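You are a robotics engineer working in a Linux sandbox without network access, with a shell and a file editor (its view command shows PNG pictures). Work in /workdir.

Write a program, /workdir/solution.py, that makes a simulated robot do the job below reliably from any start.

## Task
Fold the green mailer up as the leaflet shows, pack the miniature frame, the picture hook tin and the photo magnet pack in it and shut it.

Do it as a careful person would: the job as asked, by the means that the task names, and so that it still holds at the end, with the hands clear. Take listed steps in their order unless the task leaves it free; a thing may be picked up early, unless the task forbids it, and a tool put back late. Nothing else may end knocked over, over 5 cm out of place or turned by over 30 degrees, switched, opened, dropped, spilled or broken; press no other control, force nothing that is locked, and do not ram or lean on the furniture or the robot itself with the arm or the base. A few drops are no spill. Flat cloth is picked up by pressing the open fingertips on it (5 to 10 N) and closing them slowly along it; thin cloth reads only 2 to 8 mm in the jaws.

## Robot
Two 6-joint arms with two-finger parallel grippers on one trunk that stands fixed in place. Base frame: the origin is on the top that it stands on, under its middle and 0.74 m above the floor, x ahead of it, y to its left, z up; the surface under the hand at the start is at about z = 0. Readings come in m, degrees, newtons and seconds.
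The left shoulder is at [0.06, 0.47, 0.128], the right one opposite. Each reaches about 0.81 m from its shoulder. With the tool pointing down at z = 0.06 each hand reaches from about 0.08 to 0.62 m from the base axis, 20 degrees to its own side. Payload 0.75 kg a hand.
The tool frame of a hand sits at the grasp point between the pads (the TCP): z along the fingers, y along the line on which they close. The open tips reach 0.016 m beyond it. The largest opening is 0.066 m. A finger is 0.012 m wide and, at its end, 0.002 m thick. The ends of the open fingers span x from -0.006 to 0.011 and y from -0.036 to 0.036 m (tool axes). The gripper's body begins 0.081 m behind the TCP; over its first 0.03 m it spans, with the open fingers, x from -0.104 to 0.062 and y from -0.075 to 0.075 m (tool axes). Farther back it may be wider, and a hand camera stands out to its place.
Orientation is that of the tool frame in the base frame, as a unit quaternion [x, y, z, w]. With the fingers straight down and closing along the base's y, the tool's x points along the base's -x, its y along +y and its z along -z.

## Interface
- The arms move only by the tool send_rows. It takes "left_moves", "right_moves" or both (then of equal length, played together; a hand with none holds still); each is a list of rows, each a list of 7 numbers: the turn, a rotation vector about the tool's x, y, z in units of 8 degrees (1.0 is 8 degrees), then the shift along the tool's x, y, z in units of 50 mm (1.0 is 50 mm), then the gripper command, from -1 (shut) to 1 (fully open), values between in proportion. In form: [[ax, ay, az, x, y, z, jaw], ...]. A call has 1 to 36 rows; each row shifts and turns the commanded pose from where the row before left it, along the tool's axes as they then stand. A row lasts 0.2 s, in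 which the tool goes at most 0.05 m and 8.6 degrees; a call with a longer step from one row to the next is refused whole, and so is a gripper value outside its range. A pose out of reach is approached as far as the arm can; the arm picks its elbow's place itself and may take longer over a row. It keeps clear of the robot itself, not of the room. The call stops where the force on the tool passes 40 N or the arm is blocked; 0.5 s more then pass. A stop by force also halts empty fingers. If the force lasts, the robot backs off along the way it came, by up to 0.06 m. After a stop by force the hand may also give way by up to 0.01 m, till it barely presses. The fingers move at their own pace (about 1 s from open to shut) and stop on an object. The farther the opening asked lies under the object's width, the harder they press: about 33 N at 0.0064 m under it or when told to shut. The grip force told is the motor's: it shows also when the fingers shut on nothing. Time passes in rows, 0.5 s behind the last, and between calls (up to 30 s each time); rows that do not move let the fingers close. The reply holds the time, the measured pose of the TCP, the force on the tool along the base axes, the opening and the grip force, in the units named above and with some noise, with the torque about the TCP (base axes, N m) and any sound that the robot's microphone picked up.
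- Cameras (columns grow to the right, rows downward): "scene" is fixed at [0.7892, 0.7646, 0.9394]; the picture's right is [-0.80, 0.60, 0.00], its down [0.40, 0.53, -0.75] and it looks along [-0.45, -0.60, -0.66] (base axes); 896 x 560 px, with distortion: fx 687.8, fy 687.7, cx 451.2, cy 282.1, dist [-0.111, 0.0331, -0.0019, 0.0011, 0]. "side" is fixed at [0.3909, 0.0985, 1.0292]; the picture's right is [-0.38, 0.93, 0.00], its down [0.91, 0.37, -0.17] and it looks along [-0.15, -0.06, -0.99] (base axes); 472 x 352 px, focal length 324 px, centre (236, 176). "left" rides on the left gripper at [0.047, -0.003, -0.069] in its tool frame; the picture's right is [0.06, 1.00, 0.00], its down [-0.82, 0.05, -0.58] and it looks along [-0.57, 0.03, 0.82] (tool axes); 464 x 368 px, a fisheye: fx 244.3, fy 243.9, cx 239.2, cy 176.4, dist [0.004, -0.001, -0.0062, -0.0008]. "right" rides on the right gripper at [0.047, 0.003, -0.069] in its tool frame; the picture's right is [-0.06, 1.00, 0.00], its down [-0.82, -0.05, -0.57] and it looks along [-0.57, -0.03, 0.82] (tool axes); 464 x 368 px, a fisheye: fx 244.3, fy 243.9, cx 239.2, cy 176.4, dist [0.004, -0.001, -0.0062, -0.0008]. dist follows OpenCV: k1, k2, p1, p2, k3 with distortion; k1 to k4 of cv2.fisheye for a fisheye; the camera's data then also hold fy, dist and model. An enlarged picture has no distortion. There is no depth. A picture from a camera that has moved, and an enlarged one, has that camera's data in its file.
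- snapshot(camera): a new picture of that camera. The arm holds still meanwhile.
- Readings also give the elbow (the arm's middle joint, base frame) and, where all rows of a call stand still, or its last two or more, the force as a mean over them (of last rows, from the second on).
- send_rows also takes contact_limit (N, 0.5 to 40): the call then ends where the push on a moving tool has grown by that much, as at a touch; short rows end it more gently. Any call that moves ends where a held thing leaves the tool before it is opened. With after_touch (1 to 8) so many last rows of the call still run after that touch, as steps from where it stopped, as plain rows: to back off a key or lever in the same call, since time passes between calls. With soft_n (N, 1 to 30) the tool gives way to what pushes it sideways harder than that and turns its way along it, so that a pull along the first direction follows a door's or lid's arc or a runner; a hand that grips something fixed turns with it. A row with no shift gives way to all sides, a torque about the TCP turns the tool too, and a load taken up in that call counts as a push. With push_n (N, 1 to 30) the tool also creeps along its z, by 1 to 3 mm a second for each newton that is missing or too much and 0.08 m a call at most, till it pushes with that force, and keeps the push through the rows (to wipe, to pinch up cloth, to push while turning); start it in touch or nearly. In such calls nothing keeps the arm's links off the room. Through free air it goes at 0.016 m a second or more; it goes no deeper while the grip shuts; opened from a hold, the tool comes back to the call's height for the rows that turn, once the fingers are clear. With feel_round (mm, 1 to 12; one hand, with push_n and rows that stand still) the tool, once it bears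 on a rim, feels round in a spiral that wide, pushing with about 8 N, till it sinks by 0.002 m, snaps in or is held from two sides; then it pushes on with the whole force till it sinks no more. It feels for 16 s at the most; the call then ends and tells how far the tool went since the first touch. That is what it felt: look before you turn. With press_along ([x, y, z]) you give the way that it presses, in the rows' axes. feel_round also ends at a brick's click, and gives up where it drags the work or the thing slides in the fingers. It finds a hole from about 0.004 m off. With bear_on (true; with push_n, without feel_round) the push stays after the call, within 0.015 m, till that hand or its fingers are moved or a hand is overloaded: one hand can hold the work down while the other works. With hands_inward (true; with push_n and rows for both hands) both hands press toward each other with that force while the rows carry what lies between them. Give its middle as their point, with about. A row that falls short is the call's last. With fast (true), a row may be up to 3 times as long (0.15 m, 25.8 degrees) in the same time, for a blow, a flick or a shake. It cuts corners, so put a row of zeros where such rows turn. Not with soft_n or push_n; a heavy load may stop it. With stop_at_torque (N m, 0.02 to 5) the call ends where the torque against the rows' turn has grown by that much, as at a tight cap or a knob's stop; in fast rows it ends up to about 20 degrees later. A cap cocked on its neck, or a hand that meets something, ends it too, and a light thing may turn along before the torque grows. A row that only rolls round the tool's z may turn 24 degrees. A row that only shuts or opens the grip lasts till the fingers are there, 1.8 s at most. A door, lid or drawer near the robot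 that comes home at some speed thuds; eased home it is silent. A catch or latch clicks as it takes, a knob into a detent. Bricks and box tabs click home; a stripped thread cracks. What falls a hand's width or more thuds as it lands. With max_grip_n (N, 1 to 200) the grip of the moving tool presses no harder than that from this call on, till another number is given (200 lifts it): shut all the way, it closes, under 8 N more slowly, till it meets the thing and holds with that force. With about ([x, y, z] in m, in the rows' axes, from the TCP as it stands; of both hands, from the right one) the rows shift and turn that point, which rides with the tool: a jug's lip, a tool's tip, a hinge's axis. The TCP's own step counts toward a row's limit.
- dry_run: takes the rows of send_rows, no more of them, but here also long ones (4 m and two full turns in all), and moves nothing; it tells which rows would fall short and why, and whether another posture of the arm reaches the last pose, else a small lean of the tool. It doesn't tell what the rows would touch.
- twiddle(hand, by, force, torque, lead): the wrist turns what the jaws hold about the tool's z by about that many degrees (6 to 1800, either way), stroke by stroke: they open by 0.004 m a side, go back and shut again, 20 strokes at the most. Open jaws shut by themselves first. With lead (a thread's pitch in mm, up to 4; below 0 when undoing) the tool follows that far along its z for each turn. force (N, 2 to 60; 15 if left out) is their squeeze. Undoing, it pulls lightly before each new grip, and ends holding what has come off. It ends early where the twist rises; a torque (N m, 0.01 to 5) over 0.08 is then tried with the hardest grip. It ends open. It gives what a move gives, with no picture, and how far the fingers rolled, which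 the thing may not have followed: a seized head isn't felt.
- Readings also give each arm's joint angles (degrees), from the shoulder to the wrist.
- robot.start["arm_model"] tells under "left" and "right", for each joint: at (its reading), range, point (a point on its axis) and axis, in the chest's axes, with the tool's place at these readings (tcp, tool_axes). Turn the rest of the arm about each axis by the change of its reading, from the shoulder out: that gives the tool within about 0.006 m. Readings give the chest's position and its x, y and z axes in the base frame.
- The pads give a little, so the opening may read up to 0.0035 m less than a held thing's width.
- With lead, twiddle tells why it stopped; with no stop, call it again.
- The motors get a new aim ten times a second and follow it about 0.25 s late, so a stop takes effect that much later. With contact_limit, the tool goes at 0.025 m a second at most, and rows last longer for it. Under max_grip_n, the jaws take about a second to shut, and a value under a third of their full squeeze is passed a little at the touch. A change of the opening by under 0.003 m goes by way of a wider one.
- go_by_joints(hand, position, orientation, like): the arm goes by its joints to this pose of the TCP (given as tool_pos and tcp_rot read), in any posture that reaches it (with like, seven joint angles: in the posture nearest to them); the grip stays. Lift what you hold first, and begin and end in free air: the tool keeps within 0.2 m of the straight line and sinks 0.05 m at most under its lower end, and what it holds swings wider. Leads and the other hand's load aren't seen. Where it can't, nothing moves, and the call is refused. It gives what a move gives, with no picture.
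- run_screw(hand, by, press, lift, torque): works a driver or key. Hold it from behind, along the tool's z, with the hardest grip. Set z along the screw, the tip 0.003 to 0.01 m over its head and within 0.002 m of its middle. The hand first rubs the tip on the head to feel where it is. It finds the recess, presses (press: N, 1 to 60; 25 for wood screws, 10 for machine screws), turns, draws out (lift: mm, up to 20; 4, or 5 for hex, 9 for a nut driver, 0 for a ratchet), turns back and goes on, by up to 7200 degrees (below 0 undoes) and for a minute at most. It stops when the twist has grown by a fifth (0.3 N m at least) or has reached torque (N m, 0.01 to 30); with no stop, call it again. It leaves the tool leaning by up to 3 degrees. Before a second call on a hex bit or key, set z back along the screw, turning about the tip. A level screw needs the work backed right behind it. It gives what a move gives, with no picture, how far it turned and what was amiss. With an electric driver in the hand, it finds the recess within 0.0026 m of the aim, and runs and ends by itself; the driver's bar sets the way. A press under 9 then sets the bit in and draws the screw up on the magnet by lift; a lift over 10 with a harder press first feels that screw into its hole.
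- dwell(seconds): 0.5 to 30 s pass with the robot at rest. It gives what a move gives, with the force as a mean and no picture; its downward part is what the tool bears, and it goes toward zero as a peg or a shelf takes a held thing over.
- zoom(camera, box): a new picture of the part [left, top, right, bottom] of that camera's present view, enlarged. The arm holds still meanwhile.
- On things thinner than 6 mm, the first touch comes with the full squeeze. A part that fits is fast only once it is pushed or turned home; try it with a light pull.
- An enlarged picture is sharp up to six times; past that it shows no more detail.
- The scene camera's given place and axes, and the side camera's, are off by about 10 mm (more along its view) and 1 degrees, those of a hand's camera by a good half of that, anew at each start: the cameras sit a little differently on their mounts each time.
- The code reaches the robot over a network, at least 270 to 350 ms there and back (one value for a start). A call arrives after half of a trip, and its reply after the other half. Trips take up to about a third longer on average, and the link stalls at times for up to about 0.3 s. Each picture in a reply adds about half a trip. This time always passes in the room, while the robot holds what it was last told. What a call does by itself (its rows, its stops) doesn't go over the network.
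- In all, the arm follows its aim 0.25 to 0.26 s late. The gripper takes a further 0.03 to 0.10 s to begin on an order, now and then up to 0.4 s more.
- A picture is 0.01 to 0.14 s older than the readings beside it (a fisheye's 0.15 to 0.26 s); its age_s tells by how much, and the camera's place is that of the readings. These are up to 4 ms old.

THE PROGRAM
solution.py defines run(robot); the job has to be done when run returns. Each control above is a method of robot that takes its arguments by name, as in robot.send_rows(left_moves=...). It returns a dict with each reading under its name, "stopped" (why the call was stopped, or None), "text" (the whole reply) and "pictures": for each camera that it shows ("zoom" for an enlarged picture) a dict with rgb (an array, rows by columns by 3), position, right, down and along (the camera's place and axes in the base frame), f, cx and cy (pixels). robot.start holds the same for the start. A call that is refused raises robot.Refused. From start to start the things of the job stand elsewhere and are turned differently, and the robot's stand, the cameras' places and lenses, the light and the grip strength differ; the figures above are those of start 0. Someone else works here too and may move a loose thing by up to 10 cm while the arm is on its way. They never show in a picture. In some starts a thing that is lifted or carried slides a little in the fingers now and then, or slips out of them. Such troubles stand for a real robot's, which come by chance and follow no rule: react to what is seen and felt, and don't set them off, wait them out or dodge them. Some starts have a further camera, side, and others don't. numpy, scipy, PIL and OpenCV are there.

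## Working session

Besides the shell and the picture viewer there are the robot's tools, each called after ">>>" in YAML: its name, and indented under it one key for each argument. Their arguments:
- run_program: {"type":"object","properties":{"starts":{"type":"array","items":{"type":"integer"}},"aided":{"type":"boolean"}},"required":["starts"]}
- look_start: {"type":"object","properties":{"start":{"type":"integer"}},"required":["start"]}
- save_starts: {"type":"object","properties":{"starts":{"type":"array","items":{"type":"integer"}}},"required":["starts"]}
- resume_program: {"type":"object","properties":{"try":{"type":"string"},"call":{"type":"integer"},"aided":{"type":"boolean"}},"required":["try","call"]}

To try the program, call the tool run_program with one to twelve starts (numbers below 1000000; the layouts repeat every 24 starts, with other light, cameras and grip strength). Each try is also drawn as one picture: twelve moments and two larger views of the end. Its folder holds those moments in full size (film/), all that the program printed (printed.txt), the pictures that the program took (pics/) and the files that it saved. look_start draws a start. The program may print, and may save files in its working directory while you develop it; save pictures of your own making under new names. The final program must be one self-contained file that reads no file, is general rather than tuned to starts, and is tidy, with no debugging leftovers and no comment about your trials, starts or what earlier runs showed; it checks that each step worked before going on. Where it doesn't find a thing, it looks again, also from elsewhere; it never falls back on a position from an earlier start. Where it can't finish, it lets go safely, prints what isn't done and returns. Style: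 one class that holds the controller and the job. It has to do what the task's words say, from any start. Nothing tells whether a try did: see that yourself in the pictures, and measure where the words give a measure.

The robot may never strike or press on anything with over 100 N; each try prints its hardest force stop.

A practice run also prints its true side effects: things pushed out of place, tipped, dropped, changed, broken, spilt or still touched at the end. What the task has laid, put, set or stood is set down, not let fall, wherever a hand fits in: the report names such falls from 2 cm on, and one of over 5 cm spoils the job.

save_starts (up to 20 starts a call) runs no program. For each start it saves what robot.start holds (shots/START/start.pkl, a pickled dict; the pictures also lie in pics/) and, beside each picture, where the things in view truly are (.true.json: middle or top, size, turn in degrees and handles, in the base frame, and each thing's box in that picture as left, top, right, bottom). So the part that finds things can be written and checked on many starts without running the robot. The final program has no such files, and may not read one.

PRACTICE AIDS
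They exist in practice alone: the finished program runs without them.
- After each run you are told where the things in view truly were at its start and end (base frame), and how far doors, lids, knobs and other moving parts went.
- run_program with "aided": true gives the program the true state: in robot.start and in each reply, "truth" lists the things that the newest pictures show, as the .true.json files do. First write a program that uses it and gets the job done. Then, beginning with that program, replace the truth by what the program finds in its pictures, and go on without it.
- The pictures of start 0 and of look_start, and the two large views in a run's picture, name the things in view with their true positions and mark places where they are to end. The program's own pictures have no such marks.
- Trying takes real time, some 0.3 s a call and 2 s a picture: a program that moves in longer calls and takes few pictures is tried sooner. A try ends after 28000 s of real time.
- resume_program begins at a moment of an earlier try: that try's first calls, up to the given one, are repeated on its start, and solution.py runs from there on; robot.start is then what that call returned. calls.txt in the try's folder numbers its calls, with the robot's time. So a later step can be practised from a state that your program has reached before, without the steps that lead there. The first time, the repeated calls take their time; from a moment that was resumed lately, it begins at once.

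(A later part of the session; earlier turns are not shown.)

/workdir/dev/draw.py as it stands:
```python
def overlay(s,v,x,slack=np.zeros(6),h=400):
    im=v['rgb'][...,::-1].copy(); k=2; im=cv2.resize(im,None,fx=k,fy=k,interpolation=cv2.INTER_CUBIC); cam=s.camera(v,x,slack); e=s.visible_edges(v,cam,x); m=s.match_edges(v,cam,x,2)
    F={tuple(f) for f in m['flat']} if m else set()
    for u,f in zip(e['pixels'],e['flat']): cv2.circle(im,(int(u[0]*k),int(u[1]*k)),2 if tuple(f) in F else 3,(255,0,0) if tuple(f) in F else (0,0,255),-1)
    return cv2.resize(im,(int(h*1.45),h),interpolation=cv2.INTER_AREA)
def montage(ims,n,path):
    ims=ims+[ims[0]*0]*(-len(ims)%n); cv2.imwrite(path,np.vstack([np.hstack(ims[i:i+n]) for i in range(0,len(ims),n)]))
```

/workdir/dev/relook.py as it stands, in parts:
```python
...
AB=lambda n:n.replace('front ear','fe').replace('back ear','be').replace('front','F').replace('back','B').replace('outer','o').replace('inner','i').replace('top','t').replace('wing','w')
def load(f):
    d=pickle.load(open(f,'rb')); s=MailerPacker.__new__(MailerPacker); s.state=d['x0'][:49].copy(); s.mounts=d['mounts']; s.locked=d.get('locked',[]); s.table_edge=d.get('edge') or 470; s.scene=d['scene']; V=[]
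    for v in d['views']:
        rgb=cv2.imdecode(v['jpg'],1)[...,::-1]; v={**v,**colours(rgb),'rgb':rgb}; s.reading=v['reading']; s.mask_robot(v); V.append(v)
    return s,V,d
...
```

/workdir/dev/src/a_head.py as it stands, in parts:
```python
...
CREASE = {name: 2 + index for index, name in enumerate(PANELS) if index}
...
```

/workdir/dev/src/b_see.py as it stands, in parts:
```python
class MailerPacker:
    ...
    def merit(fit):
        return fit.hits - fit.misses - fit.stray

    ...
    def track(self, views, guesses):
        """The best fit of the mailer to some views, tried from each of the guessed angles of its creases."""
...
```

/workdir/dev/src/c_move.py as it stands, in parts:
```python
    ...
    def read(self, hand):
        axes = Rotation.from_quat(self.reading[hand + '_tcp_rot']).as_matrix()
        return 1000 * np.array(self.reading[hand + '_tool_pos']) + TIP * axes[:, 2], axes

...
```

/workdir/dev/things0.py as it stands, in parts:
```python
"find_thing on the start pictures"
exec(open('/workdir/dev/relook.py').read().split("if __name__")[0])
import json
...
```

```bash
cd /workdir && for s in 20 4 16; do echo START $s; awk '/^== 12/,/^== 13/' runs/071_start$s/log.txt | grep -E "^L|TROUB|FAIL|w[+-]=" | cut -c1-170; done
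```

```text
START 20
L480 carry:1330 sl 218/21/70 err [ 1.1 -2.4  0.4] slack [1.2] B:97(91) lid:-14(2) 
 m484 fold_wing:1491 L[-12,123,130] e[-3,-1,0] F[-7,4,1] w44 w+=10 box[273,18,-1] tilt1
 m485 fold_wing:1492 L[-47,155,130] e[-1,-1,0] F[3,-4,-2] w66 w+=1
 m487 fold_wing:1494 L[-62,52,131] e[2,0,1] F[-5,11,3] w66 w+=22 lid=11 box[292,1,1] tilt1
 m488 fold_wing:1496 L[-54,51,132] e[0,-1,2] F[-4,4,1] w3 w+=13 lid=2 box[293,1,1]
L496 clamp:1242 slr 208/34/289 err [1.2 0.7 0.1] slack [0.8, 0.5] F:127(91) B:97(91) lid:-11(-0) tuck:70(62) w+:73(13) 
L502 carry:1330 sr 90/5/29 err [-1.6 -3.   0.3] slack [0.2] F:127(90) B:94(88) lid:-10(-0) w+:73(13) 
L505 carry:1338 sr 84/3/34 err [-1.6 -2.6  0.3] slack [0.0] F:127(90) B:94(88) lid:-9(-0) w+:73(13) box[275,7,-1]
 m509 fold_wing:1491 R[-14,-122,130] e[-7,2,0] F[-6,-3,1] w44 w-=11 box[279,7,2] tilt1
 m510 fold_wing:1492 R[-47,-155,128] e[-3,1,-2] F[5,6,-5] w66 w-=1 box[279,7,2]
 m512 fold_wing:1494 R[-59,-52,132] e[4,0,2] F[-3,-7,1] w66 F=90 lid=-2 w-=134 tuck=72 box[281,16,-1]
 m513 fold_wing:1496 R[-54,-49,133] e[1,3,3] F[-2,-5,4] w5 lid=3 w-=172
 m514 fold_wing:1497 R[-45,-188,130] e[-1,4,0] F[6,4,-5] w66 B=87 lid=0 w-=93
L521 fold_wings:1509 slr 276/11/65 err [ 0.1 -2.4  0.1] slack [0.4, 0.7] lid:-1(0?) w+:54(13) w-:90(93) 
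TROUBLE RuntimeError('a wing did not stay folded') ['fold_wings:1511']
L531 attempt:1600 slr 288/35/54 err [ 0.7 -2.8 -0.1] slack [0.2, 0.9] w+:54(13) 
L535 clamp:1242 slr 172/18/59 err [-0.4 -3.1  0.5] slack [0.1, 1.1] F:97(90) 
L541 carry:1330 sl 163/2/27 err [-0.3 -3.5  0.2] slack [0.1] F:97(90) 
 m546 fold_wing:1494 L[-60,52,130] e[1,0,0] F[-1,7,2] w66 w+=138
 m547 fold_wing:1496 L[-58,50,130] e[-3,-2,0] F[-3,6,1] w7 w+=172 lid=3 box[280,15,-1]
 m548 fold_wing:1497 L[-48,191,132] e[-4,-1,2] F[4,-3,-3] w66 w+=92 w-=89
L554 fold_wings:1509 sl 263/29/48 err [ 1.8 -2.6  0. ] slack [0.3] lid:-0(-0?) w+:60(92) w-:87(89) 
TROUBLE RuntimeError('a wing did not stay folded') ['fold_wings:1511']
L564 attempt:1600 slr 285/35/49 err [ 1.2 -2.6  0. ] slack [0.3, 0.5] w+:57(92) 
L568 clamp:1242 slr 175/16/68 err [-1.5 -2.6  0.6] slack [0.3, 1.0] F:96(90) 
L574 carry:1330 sl 163/0/32 err [-0.2 -3.3  0.3] slack [0.1] F:97(90) 
 m579 fold_wing:1494 L[-61,53,127] e[-1,1,-3] F[-2,6,2] w66 w+=135 lid=-0
 m580 fold_wing:1496 L[-57,51,128] e[-3,-1,-2] F[-6,8,6] w7 w+=172 lid=2 box[275,18,-4]
 m581 fold_wing:1497 L[-46,191,131] e[-1,-1,1] F[5,-3,-4] w66 w+=96
L587 fold_wings:1509 sl 266/5/49 err [-0.  -2.2 -0.4] slack [0.2] lid:-1(-0?) w+:50(96) w-:87(89) 
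TROUBLE RuntimeError('a wing did not stay folded') ['fold_wings:1511']
FAILED RuntimeError(RuntimeError('a wing did not stay folded')) ['attempt:1606']
START 4
L452 carry:1330 sl 372/8/119 err [-4.9  1.1  0.1] slack [1.3]  box[275,12,2]
 m456 fold_wing:1491 L[-4,120,130] e[-3,-4,0] F[-8,4,1] w44 w+=14 box[282,14,-2] tilt1
 m457 fold_wing:1492 L[-36,153,128] e[2,-3,-2] F[5,-4,-4] w66 w+=1 B=91
 m459 fold_wing:1494 L[-58,51,127] e[-2,-1,-3] F[-5,13,3] w65 w+=21 lid=12 box[302,-6,1]
 m460 fold_wing:1496 L[-56,50,129] e[-2,-2,-1] F[-4,4,1] w4 w+=13 lid=1 box[302,-5,1]
L468 clamp:1242 slr 173/41/103 err [-5.2  1.3  0.4] slack [0.9, 0.2] B:85(91) lid:6(-0) tuck:48(63) w+:21(13) 
L474 carry:1330 sr 127/11/67 err [-5.8  0.4 -0.2] slack [0.7] lid:7(-0) 
L477 carry:1338 sr 93/13/61 err [-5.6  1.1  0.1] slack [0.0] lid:6(-0) 
 m481 fold_wing:1491 R[-8,-122,128] e[-5,2,-2] F[-6,-4,2] w44 w-=12 box[287,2,3] tilt1
 m482 fold_wing:1492 R[-40,-156,129] e[0,0,-1] F[5,4,-3] w66 B=91 w-=1 box[287,2,3]
 m484 fold_wing:1494 R[-52,-53,129] e[6,-1,-1] F[-2,-7,1] w66 lid=-2 tuck=72 w-=133 box[286,7,0]
 m485 fold_wing:1496 R[-53,-52,129] e[1,0,-1] F[-5,-6,0] w6 lid=1 w-=172 box[285,7,0]
 m486 fold_wing:1497 R[-44,-189,130] e[0,3,0] F[5,4,-5] w66 B=88 lid=-1 w-=93
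L493 fold_wings:1509 slr 360/13/114 err [-5.7  1.1 -0.6] slack [0.2, 0.4] lid:6(-1?) w+:13(13) w-:92(93) 
TROUBLE RuntimeError('a wing did not stay folded') ['fold_wings:1511']
L503 attempt:1600 slr 367/16/117 err [-5.8  1.1 -0.7] slack [0.1, 0.4]  
L507 clamp:1242 slr 302/44/163 err [-6.1  1.5  0.3] slack [0.2, 1.0]  
L513 carry:1330 sl 251/7/103 err [-5.4  1.6 -0.6] slack [0.2]  
 m517 fold_wing:1491 L[-7,124,129] e[-2,0,-1] F[-8,2,2] w44 w+=26 box[282,4,-2] tilt1
 m518 fold_wing:1492 L[-42,157,130] e[0,1,0] F[6,-4,-3] w66 w+=12 B=91
 m520 fold_wing:1494 L[-57,52,128] e[3,0,-2] F[-3,6,2] w66 w+=137 lid=-2 tuck=74 box[281,4,-2]
 m521 fold_wing:1496 L[-54,50,129] e[0,-2,-1] F[-7,7,3] w7 w+=172 lid=2
 m522 fold_wing:1497 L[-45,189,131] e[0,-3,1] F[6,-3,-5] w66 w+=90 B=89 box[281,3,-2]
L529 fold_wings:1509 slr 386/12/112 err [-6.2  1.7  0.2] slack [0.1, 0.5] lid:2(-1?) w+:88(90) w-:92(92) 
START 16
L445 carry:1330 sl 310/14/106 err [-2.  -2.6  0. ] slack [0.7]  
 m449 fold_wing:1491 L[-8,121,129] e[-4,-3,-1] F[-7,2,2] w44 w+=11 box[280,18,0]
 m450 fold_wing:1492 L[-41,155,128] e[0,-1,-2] F[5,-4,-4] w66 w+=1 B=91 box[281,18,0]
 m452 fold_wing:1494 L[-64,52,130] e[-5,0,0] F[-6,9,2] w66 w+=18 lid=9 box[296,6,0] tilt1
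 m453 fold_wing:1496 L[-57,51,132] e[-3,-1,2] F[-5,5,2] w5 w+=5 lid=2 box[296,6,0]
L461 clamp:1242 slr 267/36/68 err [-2.5 -3.3 -0.9] slack [0.8, 0.1] B:86(91) lid:8(-0) tuck:53(64) 
L467 carry:1330 sr 165/11/60 err [-2.1 -2.7 -0. ] slack [0.1] lid:6(-0) 
 m471 fold_wing:1491 R[-9,-122,128] e[-6,2,-2] F[-9,-4,2] w45 w-=16 box[284,-13,-2] tilt1
 m472 fold_wing:1492 R[-40,-155,129] e[-1,1,-1] F[5,5,-4] w66 B=91 w-=2 box[284,-13,-2]
 m474 fold_wing:1494 R[-56,-54,130] e[2,-2,0] F[-3,-7,1] w66 lid=-2 tuck=73 w-=136 box[282,-11,-3]
 m475 fold_wing:1496 R[-57,-52,130] e[-2,0,0] F[-5,-6,2] w6 lid=1 w-=172
 m476 fold_wing:1497 R[-45,-191,133] e[0,1,3] F[5,4,-3] w66 B=88 w-=91
L482 fold_wings:1509 sr 359/15/112 err [-2.4 -3.4 -0.8] slack [0.1] lid:5(-1?) w+:5(4) w-:91(91) 
TROUBLE RuntimeError('a wing did not stay folded') ['fold_wings:1511']
L491 attempt:1600 sr 363/16/107 err [-2.3 -3.4 -0.7] slack [0.1]  
L494 clamp:1242 sr 280/29/135 err [-3.  -3.2 -0.4] slack [0.7] lid:3(-2) 
L499 carry:1330 s 215/8/100 err [-2.  -2.5 -0.6] slack []  
 m503 fold_wing:1491 L[-8,123,129] e[-5,-1,-1] F[-8,2,1] w44 w+=18 box[280,0,-8] tilt1
 m504 fold_wing:1492 L[-41,156,129] e[0,0,-1] F[6,-2,-4] w66 w+=4 B=91 box[280,0,-8]
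 m506 fold_wing:1494 L[-56,55,128] e[3,3,-2] F[-3,5,3] w66 w+=139 lid=-3 box[280,-1,-8]
 m507 fold_wing:1496 L[-55,54,129] e[0,2,-1] F[-5,4,2] w6 w+=172 lid=2
 m508 fold_wing:1497 L[-46,193,132] e[-2,1,2] F[6,-2,-4] w66 w+=90 B=86 box[280,-1,-7]
L515 fold_wings:1509 slr 396/19/108 err [-2.5 -2.9 -1. ] slack [0.5, 0.1] lid:2(-1?) w+:89(90) w-:91(91) 
```

```bash
cd /workdir && cat dev/relook.py; P=1 python3 dev/relook.py runs/071_start20/look0301.pkl runs/071_start20/look0554.pkl runs/071_start20/look0587.pkl
```

```text
"relook.py pkl...: replay saved looks; env P=1 draws /tmp/m.jpg"
import os,sys,pickle,glob,time
exec(compile(''.join(open(f).read() for f in sorted(glob.glob('/workdir/dev/src/*.py'))),'sol','exec'))
exec(open('/workdir/dev/draw.py').read())
AB=lambda n:n.replace('front ear','fe').replace('back ear','be').replace('front','F').replace('back','B').replace('outer','o').replace('inner','i').replace('top','t').replace('wing','w')
def load(f):
    d=pickle.load(open(f,'rb')); s=MailerPacker.__new__(MailerPacker); s.state=d['x0'][:49].copy(); s.mounts=d['mounts']; s.locked=d.get('locked',[]); s.table_edge=d.get('edge') or 470; s.scene=d['scene']; V=[]
    for v in d['views']:
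        rgb=cv2.imdecode(v['jpg'],1)[...,::-1]; v={**v,**colours(rgb),'rgb':rgb}; s.reading=v['reading']; s.mask_robot(v); V.append(v)
    return s,V,d
def pics(s,V,x): return [overlay(s,v,x,x[49+6*i:55+6*i]) for i,v in enumerate(V)]
if __name__=='__main__':
  ims=[]
  for f in sys.argv[1:]:
    s,V,d=load(f)
    if 'guesses' not in d: continue
    if os.environ.get('NR'): V=[v for v in V if v['name']!='right']
    if os.environ.get('G'): d['guesses']=eval(os.environ['G'])
    t=time.time(); b=s.track(V,d['guesses']); x=b.state
    print(f.split('runs/')[-1],d['where'],''.join(v['name'][0] for v in V),f'{b.hits}/{b.misses}/{b.stray}',(x[:3]-d['box']).round(1),' '.join(f"{AB(n)}:{x[i]:.0f}({d['ta'].get(n,0):.0f})" for n,i in CREASE.items() if n in d['guesses'] or abs(x[i]-d['ta'].get(n,0))>5),f'{time.time()-t:.1f}s')
    if os.environ.get('P'): p=pics(s,V,x); ims+=p+[p[0]*0]*(3-len(p))
  if ims: montage(ims,3,'/tmp/m.jpg')
071_start20/look0301.pkl fold_ear:1212 sr 139/8/81 [ 0.9 -2.1 -0.9] B:89(90) be-:87(93) 0.6s
071_start20/look0554.pkl fold_wings:1509 sl 259/22/47 [ 2.  -2.4  0. ] F:97(90) lid:-0(-0) w+:54(92) w-:87(89) 0.5s
071_start20/look0587.pkl fold_wings:1509 sl 266/5/50 [ 0.1 -2.1 -0.4] F:98(90) lid:-1(-0) tuck:57(65) w+:50(96) w-:87(89) 0.4s
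```

View /tmp/m.jpg

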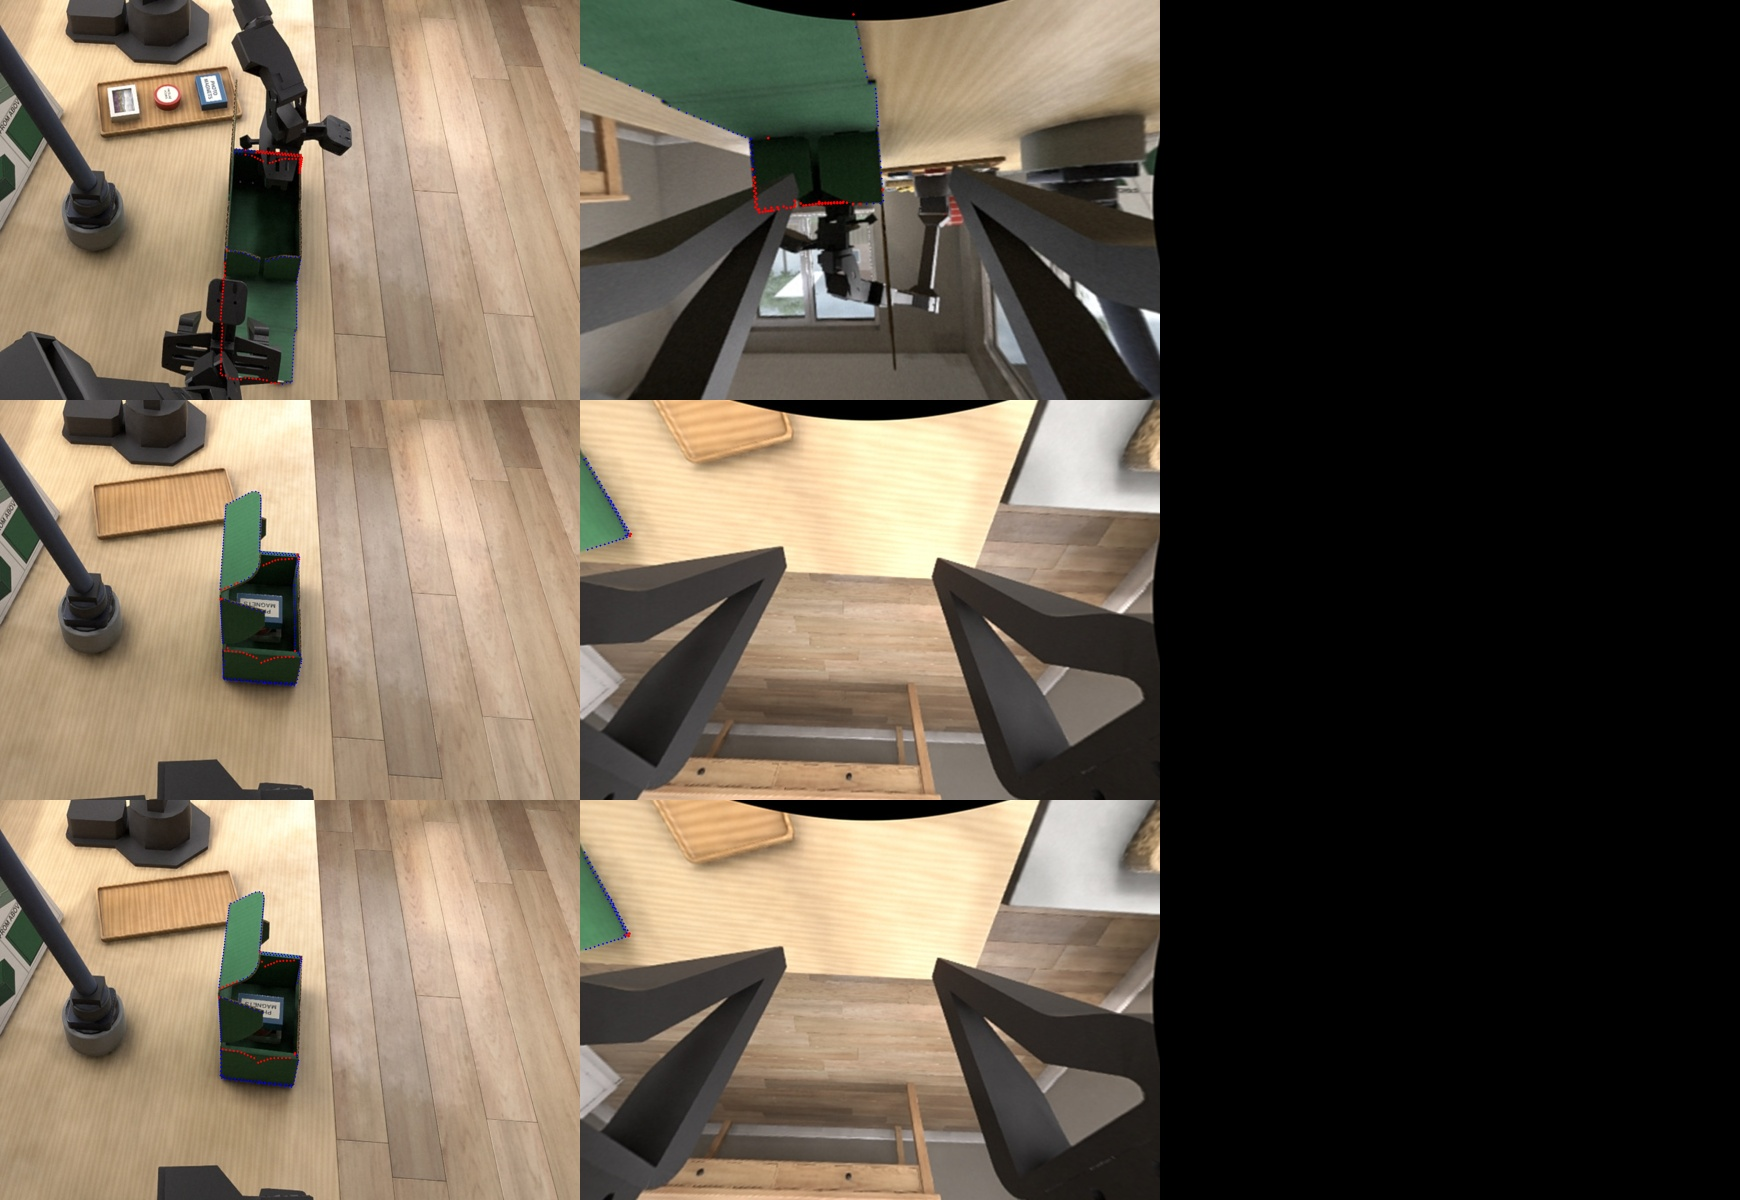

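```bash
cd /workdir && cat > /tmp/ears.py <<'E'
exec(open('/workdir/dev/relook.py').read().split("if __name__")[0])
for f in sorted(glob.glob('/workdir/runs/07[01]*/look*.pkl')):
    d=pickle.load(open(f,'rb'))
    if not d['where'].startswith('fold_ear:'): continue
    s,V,d=load(f); ear=[k for k in d['guesses'] if 'ear' in k][0]; wall=ear.split()[0]; o=[]
    for a in (90,45,10,-30):
        b=s.track(V,{ear:(a,),wall:(90,)}); o.append((s.merit(b),b.state[CREASE[ear]]))
    print(f[14:-4].replace('/look',' '),AB(ear),round(d['ta'][ear]),' '.join(f'{m-o[0][0]:4d}@{a:.0f}' for m,a in o))
E
python3 /tmp/ears.py
```

```text
070_start0 0226 fe+ 93    0@91   -6@52  -28@10  -46@-4
070_start0 0236 be+ 5    0@104   -7@53   45@4   43@5
070_start0 0246 be+ 96    0@88  -19@44  -41@27  -37@26
070_start10 0228 fe+ 93    0@84   -2@59   -5@54  -75@-11
070_start10 0238 be+ 5    0@92   22@22   35@5  -74@-28
070_start10 0248 be+ 96    0@92    0@90  -22@8  -51@16
070_start14 0228 fe+ 90    0@89   -6@57  -26@-2  -29@-2
070_start14 0238 be+ 6    0@88   11@33   40@3  -71@-36
070_start14 0248 be+ 84    0@85  -33@48  -92@3 -110@-20
070_start16 0228 fe+ 90    0@85   -6@59  -38@7  -53@-2
070_start16 0238 be+ 5    0@103   59@6   60@5   58@5
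070_start16 0248 be+ 5    0@85   61@35   70@5   50@-3
070_start16 0258 be+ 91    0@88   -6@87  -16@10  -48@-15
070_start2 0223 fe+ 90    0@95   -1@92  -40@10  -41@-1
070_start2 0233 be+ 5    0@93   28@3   83@4  -12@-35
070_start2 0243 be+ 8    0@89   79@25   99@4  105@-3
070_start2 0253 be+ 92    0@95    4@51    0@39   -1@36
070_start4 0275 fe+ 91    0@88   -4@60  -49@6  -55@-2
070_start4 0285 be+ 5    0@95  -23@46   16@4  -77@-148
070_start4 0295 be+ 5    0@78    2@39   44@6   36@6
070_start4 0305 be+ 92    0@87   -2@87   23@53   24@54
070_start5 0226 fe+ 93    0@94   -9@59  -26@-2  -30@-3
070_start5 0236 be+ 6    0@91   62@4   63@4  -70@-33
070_start5 0246 be+ 92    0@94  -47@45 -107@10 -137@-15
070_start5 0310 fe- 91    0@87   -4@36   -7@7    2@-2
070_start5 0320 be- 93    0@90  -40@53  -58@37  -72@26
070_start7 0254 fe+ 91    0@85   -1@61  -44@6  -61@-4
070_start7 0264 be+ 91    0@89   -7@61 -110@10 -120@5
070_start7 0310 fe- 90    0@90    2@46   -4@10   -4@-1
070_start7 0320 be- 95    0@94    9@50  -41@10  -43@10
071_start10 0229 fe+ 91    0@82    0@61  -25@14  -82@-14
071_start10 0239 be+ 91    0@88    0@88   -9@60 -125@-5
071_start10 0287 fe- 93    0@91    3@53  -19@-3  -21@-3
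071_start10 0297 be- 90    0@92    0@90  -18@1  -15@-5
071_start14 0230 fe+ 90    0@89   -6@59  -26@-2  -26@-2
071_start14 0240 be+ 92    0@93  -24@58  -73@11 -138@-35
071_start16 0233 fe+ 90    0@84    0@69  -35@11  -44@-2
071_start16 0243 be+ 92    0@89  -42@58  -93@20 -108@6
071_start16 0304 fe- 94    0@96    2@50   -5@-2   -6@-2
071_start16 0314 be- 92    0@93  -23@41  -27@36  -29@36
071_start2 0224 fe+ 91    0@95  -16@60  -44@10  -46@-1
071_start2 0234 be+ 93    0@98   -7@57  -31@25 -114@-31
071_start2 0282 fe- 93    0@88   -1@87  -23@-1  -33@-1
071_start2 0292 be- 91    0@90    8@90  -39@18  -57@6
071_start20 0232 fe+ 93    0@99  -24@52  -48@10  -47@-2
071_start20 0242 be+ 94    0@100   -7@55  -26@10    1@53
071_start20 0291 fe- 92    0@87   -2@86   35@11   24@-14
071_start20 0301 be- 93    0@87    2@86   16@9   35@-2
071_start20 0311 be- 97    0@91    1@85    9@20  -28@-29
071_start20 0321 be- 100    0@94    7@46   28@18   37@-8
071_start20 0355 be- 102    0@96   -1@96  -11@28   30@-3
071_start4 0253 fe+ 92    0@89   -9@60  -50@7  -69@-2
071_start4 0263 be+ 91    0@89  -20@59  -90@11  -97@10
071_start4 0311 fe- 93    0@94   -4@74  -14@12  -18@-2
071_start4 0321 be- 92    0@95  -18@36  -18@34  -87@-30
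```

```bash
cd /workdir && for s in 2 16 4; do echo START $s; awk '/^== 11/,/^== 12/' runs/071_start$s/log.txt | grep -E "tuck[=:]" | cut -c1-150;  awk '/^== 13/,/^DONE/' runs/071_start$s/log.txt | grep -vE "park|clear_hands" | cut -c1-165; done
```

```text
START 2
 m398 crease_tuck:1454 L[31,230,171] e[1,0,1] F[6,-3,2] w40 
L408 crease_tuck:1456 sl 187/11/126 err [ 5.5 -2.7 -0.5] slack [0.4] lid:1(-1) 
 m409 crease_tuck:1464 L[0,200,199] e[0,0,-1] F[6,-4,1] w40 
 m411 crease_tuck:1466 L[-62,101,197] e[-3,1,-4] F[-4,4,1] w40 
 m412 crease_tuck:1467 L[-59,65,202] e[0,0,1] F[-2,4,2] w40 
 m413 crease_tuck:1468 L[-58,64,202] e[0,-1,1] F[-3,5,2] w2 tuck=-2
 m414 crease_tuck:1469 L[-39,64,177] e[1,-1,4] F[2,-2,4] w3 B=86 w+=-22 lid=8 tuck=115 box[263,10,1] tilt3
 m415 crease_tuck:1470 L[-42,64,194] e[-1,-1,3] F[4,-1,0] w2 B=88 w+=-9 tuck=53 box[263,10,1] tilt1
 m416 crease_tuck:1471 L[-42,64,194] e[-1,-1,3] F[0,0,2] w40 lid=1
 m417 crease_tuck:1472 L[-40,167,193] e[1,-3,1] F[6,-3,-5] w40 box[263,10,1]
L420 crease_tuck:1474 sl 238/6/92 err [ 5.4 -2.1 -0.1] slack [0.9] lid:3(1) tuck:52(53?) 
== 13 shutting the lid
L463 free_box:1350 slr 289/41/117 err [ 5.4 -2.1 -0.6] slack [0.2, 0.4] w+:84(90) 
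 m465 shut:1543 L[-95,156,103] e[5,6,-7] F[-2,-2,1] w0 tuck=48
L468 shut:1544 slr 346/30/137 err [ 5.  -1.8 -0.7] slack [1.5, 0.3]  
 m469 shut:1545 L[-70,-5,62] e[2,0,4] F[-1,6,2] w0 
 m470 shut:1546 L[-60,-12,60] e[-2,-2,2] F[-1,5,2] w0 box[272,9,0]
L473 shut:1547 slr 262/54/358 err [ 5.2 -1.9 -0.9] slack [1.3, 0.3] lid:-0(-1) tuck:51(48?) 
 m474 lead_tuck_in:1530 R[-66,-36,253] e[3,0,-11] F[-2,-7,-4] w66 
 m475 lead_tuck_in:1531 R[-62,-23,227] e[1,-1,0] F[1,1,3] w66 
 m476 lead_tuck_in:1536 R[20,-15,126] e[2,0,6] F[-2,-5,3] w63 B=91 lid=41 tuck=97 box[273,9,0]
 m477 lead_tuck_in:1536 R[20,-15,111] e[6,0,7] F[-3,-5,3] w52 lid=51 tuck=113 box[270,9,0]
 m478 lead_tuck_in:1536 R[23,-14,92] e[6,1,9] F[-8,-8,2] w58 lid=61 box[270,11,-1]
 m479 shut:1557 R[40,-14,77] e[0,1,5] F[1,2,13] w66 F=88 lid=91 tuck=88 box[272,12,0]
 m480 shut:1559 R[40,-166,174] e[0,-1,3] F[7,6,0] w66 | L[-91,138,122] e[-2,-2,-6] F[1,-7,-2] w0 box[272,10,0]
 m483 shut:1562 R[21,-201,130] e[1,-1,0] F[6,6,0] w66 
L486 shut:1563 slr 289/16/101 err [ 6.3  0.4 -0.9] slack [0.4, 0.8] lid:91(91) tuck:84(88) 
MARK 14 487 t 849 cpu 53 real 21:21
DONE {'i-': 97, 't-': 83, 'fe-': 90, 'o-': 90, 'be-': 90, 'w-': 91, 'i+': 96, 't+': 84, 'B': 91, 'F': 88, 'fe+': 90, 'o+': 90, 'be+': 90, 'w+': 90, 'lid': 91, 'tuck'
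START 16
 m421 crease_tuck:1454 L[29,227,171] e[-1,-3,1] F[5,-5,2] w40 
L431 crease_tuck:1456 sl 213/10/81 err [-1.9 -2.6 -1.1] slack [0.5] lid:-8(-0) 
 m432 crease_tuck:1464 L[1,202,199] e[1,2,-1] F[5,-4,3] w40 
 m434 crease_tuck:1466 L[-68,100,197] e[-4,0,-4] F[-3,5,1] w40 
 m435 crease_tuck:1467 L[-65,65,201] e[-1,0,0] F[-3,5,1] w40 
 m436 crease_tuck:1468 L[-63,65,201] e[1,0,1] F[-4,6,1] w2 lid=-3 tuck=4
 m437 crease_tuck:1469 L[-42,66,176] e[4,1,2] F[4,-4,3] w3 w+=-21 B=85 lid=11 tuck=114 box[275,15,4] tilt1
 m438 crease_tuck:1470 L[-49,66,194] e[0,1,2] F[1,-1,0] w2 w+=-8 lid=9 tuck=52 box[275,15,4]
 m439 crease_tuck:1471 L[-49,66,194] e[0,1,2] F[1,-2,-2] w40 lid=1
 m440 crease_tuck:1472 L[-47,171,193] e[2,1,1] F[6,-3,-4] w40 
L443 crease_tuck:1474 sl 314/11/98 err [-2.  -2.6  0.1] slack [0.7] lid:5(1) tuck:52(53?) box[275,15,3]
== 13 shutting the lid
L518 free_box:1350 slr 398/18/117 err [-2.5 -2.9 -1. ] slack [0.6, 0.1]  
 m520 shut:1543 L[-97,157,105] e[3,7,-5] F[-3,4,-1] w0 tuck=56
L523 shut:1544 slr 448/35/140 err [-2.2 -2.8 -1. ] slack [0.8, 0.0]  
 m524 shut:1545 L[-71,-5,57] e[1,0,-1] F[-2,6,2] w0 
 m525 shut:1546 L[-60,-11,59] e[-2,-1,1] F[-4,6,2] w0 box[284,-2,-6]
L528 shut:1547 slr 354/33/154 err [-2.7 -2.7 -0.5] slack [0.8, 0.0] lid:2(-1) tuck:55(56?) 
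 m529 lead_tuck_in:1530 R[-68,-35,252] e[-1,1,-10] F[-2,-9,-5] w66 
 m530 lead_tuck_in:1531 R[-62,-21,224] e[-1,1,-1] F[0,2,5] w66 
 m531 lead_tuck_in:1536 R[18,-15,127] e[1,0,7] F[0,3,6] w63 B=91 lid=39 tuck=99 box[284,-2,-5]
 m532 lead_tuck_in:1536 R[19,-15,112] e[4,0,9] F[-2,-4,3] w53 lid=47 tuck=117 box[286,-2,-5]
 m533 lead_tuck_in:1536 R[25,-15,91] e[5,0,9] F[-5,-8,3] w54 lid=63 box[286,-1,-5]
 m534 shut:1557 R[42,-17,77] e[1,-2,6] F[1,3,11] w66 F=89 lid=91 tuck=88 box[288,-2,-5]
 m535 shut:1559 R[40,-165,179] e[0,0,7] F[6,8,1] w66 | L[-93,140,125] e[-1,-2,-3] F[2,-6,-2] w0 
 m538 shut:1562 R[22,-203,130] e[2,-3,0] F[7,7,1] w66 
L541 shut:1563 slr 456/18/99 err [-2.8 -3.1  0. ] slack [0.6, 0.8] lid:78(79) tuck:84(99) 
TROUBLE RuntimeError('the lid did not stay shut') ['shut:1566']
L552 attempt:1600 slr 379/18/95 err [-2.9 -2.9 -0. ] slack [0.6, 0.2]  
L555 free_box:1350 slr 381/18/95 err [-2.9 -2.9 -0. ] slack [0.6, 0.2]  
 m557 shut:1543 L[-100,159,102] e[0,9,-8] F[-3,5,0] w0 
L560 shut:1544 slr 434/23/113 err [-2.8 -2.7 -0. ] slack [0.9, 0.2] tuck:83(99) 
 m561 shut:1545 L[-73,-5,60] e[-1,0,2] F[-3,6,3] w0 
 m562 shut:1546 L[-59,-12,58] e[-1,-2,0] F[-3,6,3] w0 box[288,-2,-4]
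L565 shut:1547 slr 379/20/93 err [-2.4 -2.7 -0.9] slack [0.9, 0.1] lid:79(79) tuck:83(99?) 
 m566 shut:1556 R[37,-21,145] e[5,-6,-9] F[-7,-9,-3] w66 
 m567 shut:1557 R[42,-15,77] e[2,0,6] F[-2,-2,13] w66 lid=91 tuck=88
 m568 shut:1559 R[44,-164,170] e[3,1,-2] F[6,7,1] w66 | L[-88,138,127] e[0,-2,-1] F[0,-6,-2] w0 box[288,-2,-5]
 m571 shut:1562 R[22,-199,130] e[2,1,0] F[7,6,1] w66 
L574 shut:1563 slr 456/14/101 err [-2.4 -3.6  0. ] slack [0.5, 0.7] lid:86(88) tuck:84(92) 
MARK 14 575 t 990 cpu 54 real 21:26
DONE {'fe-': 90, 'i-': 96, 'i+': 96, 't-': 83, 't+': 84, 'o-': 90, 'be+': 90, 'o+': 90, 'w+': 90, 'F': 89, 'be-': 90, 'fe+': 90, 'B': 91, 'lid': 88, 'tuck': 92, 'w-'
START 4
 m428 crease_tuck:1454 L[29,227,170] e[-1,-3,0] F[7,-5,2] w40 
L438 crease_tuck:1456 sl 226/6/113 err [-5.4  2.6  0. ] slack [0.2] lid:1(-0) 
 m439 crease_tuck:1464 L[2,201,199] e[2,1,-1] F[7,-4,2] w40 
 m441 crease_tuck:1466 L[-63,101,194] e[-5,1,-7] F[-3,4,1] w40 
 m442 crease_tuck:1467 L[-59,65,202] e[-1,0,1] F[-3,5,1] w40 
 m443 crease_tuck:1468 L[-57,63,202] e[1,-2,1] F[-5,4,2] w2 
 m444 crease_tuck:1469 L[-35,64,178] e[4,-1,5] F[4,-4,1] w2 w+=-20 B=87 lid=11 tuck=114 box[274,11,3] tilt3
 m445 crease_tuck:1470 L[-38,65,194] e[2,0,3] F[4,2,0] w2 w+=-8 B=89 lid=9 tuck=51 box[275,12,2] tilt1
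 m446 crease_tuck:1471 L[-41,63,195] e[0,-2,4] F[4,-3,-3] w40 lid=1
 m447 crease_tuck:1472 L[-41,167,193] e[-1,-3,2] F[5,-3,-4] w40 
L450 crease_tuck:1474 sl 374/8/108 err [-4.9  1.2  0.1] slack [1.5] lid:2(1) tuck:52(52?) 
== 13 shutting the lid
L532 free_box:1350 slr 381/15/112 err [-6.3  1.6  0.2] slack [0.0, 0.4]  
 m534 shut:1543 L[-96,159,99] e[4,9,-11] F[-1,-1,2] w0 tuck=57
L537 shut:1544 slr 439/17/132 err [-6.2  2.2  0.1] slack [1.4, 0.3]  
 m538 shut:1545 L[-72,-5,60] e[0,0,2] F[-1,6,3] w0 
 m539 shut:1546 L[-59,-11,59] e[-1,-1,1] F[-3,6,3] w0 box[283,2,-2]
L542 shut:1547 slr 363/38/202 err [-5.7  1.9  0.1] slack [1.9, 0.4] lid:-1(-1) tuck:57(57?) 
 m543 lead_tuck_in:1530 R[-61,-36,250] e[1,-1,-10] F[-2,-8,-4] w66 
 m544 lead_tuck_in:1531 R[-54,-22,222] e[1,0,0] F[0,1,4] w66 
 m545 lead_tuck_in:1536 R[18,-12,130] e[0,3,10] F[-3,-2,4] w63 t-=82 B=91 lid=34 tuck=104 box[287,3,-1]
 m546 lead_tuck_in:1536 R[18,-14,111] e[3,3,10] F[-6,-5,1] w53 lid=44 tuck=123 box[289,3,0]
 m547 lead_tuck_in:1536 R[24,-14,92] e[4,4,12] F[-4,-5,4] w53 lid=60 box[289,3,-1]
 m548 shut:1557 R[45,-12,83] e[4,3,11] F[-3,-6,14] w66 lid=86 tuck=49 box[295,5,0]
 m549 shut:1559 R[43,-163,176] e[2,2,4] F[6,6,1] w66 | L[-85,142,126] e[4,1,-2] F[1,-8,-1] w0 lid=47 box[295,3,0]
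 m552 shut:1562 R[17,-200,131] e[-3,0,1] F[5,6,1] w66 
L555 shut:1563 slr 423/21/116 err [-6.5  0.5 -0.1] slack [0.2, 1.8] lid:46(47) tuck:61(62) 
TROUBLE RuntimeError('the lid did not stay shut') ['shut:1566']
L566 attempt:1600 slr 340/12/96 err [-6.8  0.8 -0.4] slack [0.2, 0.4]  
L569 free_box:1350 slr 340/12/92 err [-6.8  0.7 -0.4] slack [0.1, 0.4]  
 m571 shut:1543 L[-94,157,102] e[6,7,-8] F[0,-1,4] w0 
L574 shut:1544 slr 382/25/101 err [-6.7  1.3 -0.5] slack [1.4, 0.4]  
 m575 shut:1545 L[-74,-5,58] e[-2,0,0] F[-1,7,2] w0 
 m576 shut:1546 L[-59,-10,59] e[-1,0,1] F[-2,7,3] w0 
L579 shut:1547 slr 355/39/112 err [-6.5  1.4 -0.4] slack [1.6, 0.4] lid:46(47) tuck:66(62?) 
 m580 lead_tuck_in:1530 R[43,-43,176] e[4,-7,-8] F[-6,-8,-3] w66 
 m581 lead_tuck_in:1531 R[41,-21,146] e[3,1,0] F[1,1,4] w66 
 m582 lead_tuck_in:1536 R[24,-15,114] e[2,0,3] F[7,8,1] w66 lid=51 tuck=97 box[294,3,0]
 m583 lead_tuck_in:1536 R[18,-16,109] e[5,-1,3] F[-4,-8,-1] w53 lid=54 tuck=114 box[292,2,-1]
 m584 lead_tuck_in:1536 R[23,-15,89] e[4,-1,2] F[-5,-7,0] w55 lid=66
 m585 shut:1557 R[37,-13,77] e[-3,2,6] F[-1,-2,18] w66 F=87 lid=91 tuck=88 box[293,3,-1]
 m586 shut:1559 R[40,-162,173] e[0,3,2] F[6,6,1] w66 | L[-90,140,125] e[-1,0,-3] F[1,-7,0] w0 i+=96 box[293,1,-1]
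 m589 shut:1562 R[19,-201,130] e[-1,-1,0] F[6,5,2] w66 
L592 shut:1563 slr 474/14/101 err [-5.6  1.1 -0. ] slack [0.1, 1.1] lid:81(81) tuck:89(96) 
TROUBLE RuntimeError('the lid did not stay shut') ['shut:1566']
L603 attempt:1600 slr 392/14/100 err [-5.7  1.3 -0. ] slack [0.1, 0.6]  
L606 free_box:1350 slr 389/13/106 err [-5.7  1.4 -0. ] slack [0.1, 0.6]  
 m608 shut:1543 L[-97,159,101] e[3,9,-9] F[-1,-2,4] w0 
L611 shut:1544 slr 435/18/87 err [-5.5  1.5 -0.1] slack [1.1, 0.5] tuck:89(96) 
 m612 shut:1545 L[-72,-6,63] e[0,-1,5] F[-1,7,1] w0 
 m613 shut:1546 L[-59,-11,56] e[-1,-1,-2] F[-2,7,2] w0 
L616 shut:1547 slr 396/25/101 err [-5.4  1.7  0. ] slack [1.4, 0.6] lid:81(81) tuck:88(96?) 
 m617 shut:1556 R[33,-21,147] e[1,-6,-7] F[-7,-9,-2] w66 
 m618 shut:1557 R[45,-15,77] e[5,0,5] F[1,1,17] w66 lid=91 tuck=88 box[293,2,-1]
 m619 shut:1559 R[43,-167,170] e[3,-2,-1] F[6,6,1] w66 | L[-89,139,123] e[-1,-1,-5] F[1,-7,-2] w0 box[293,-1,-1]
 m622 shut:1562 R[20,-200,131] e[0,0,1] F[7,6,2] w66 
L625 shut:1563 slr 475/10/105 err [-5.7  1.1 -0.2] slack [0.0, 0.8] lid:86(88) tuck:87(91) 
MARK 14 626 t 1023 cpu 55 real 21:28
DONE {'i-': 97, 't-': 82, 'fe-': 90, 'o-': 90, 'i+': 96, 'be-': 90, 't+': 83, 'be+': 90, 'w+': 90, 'o+': 90, 'B': 91, 'fe+': 90, 'F': 87, 'lid': 88, 'tuck': 91, 'w-'
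```

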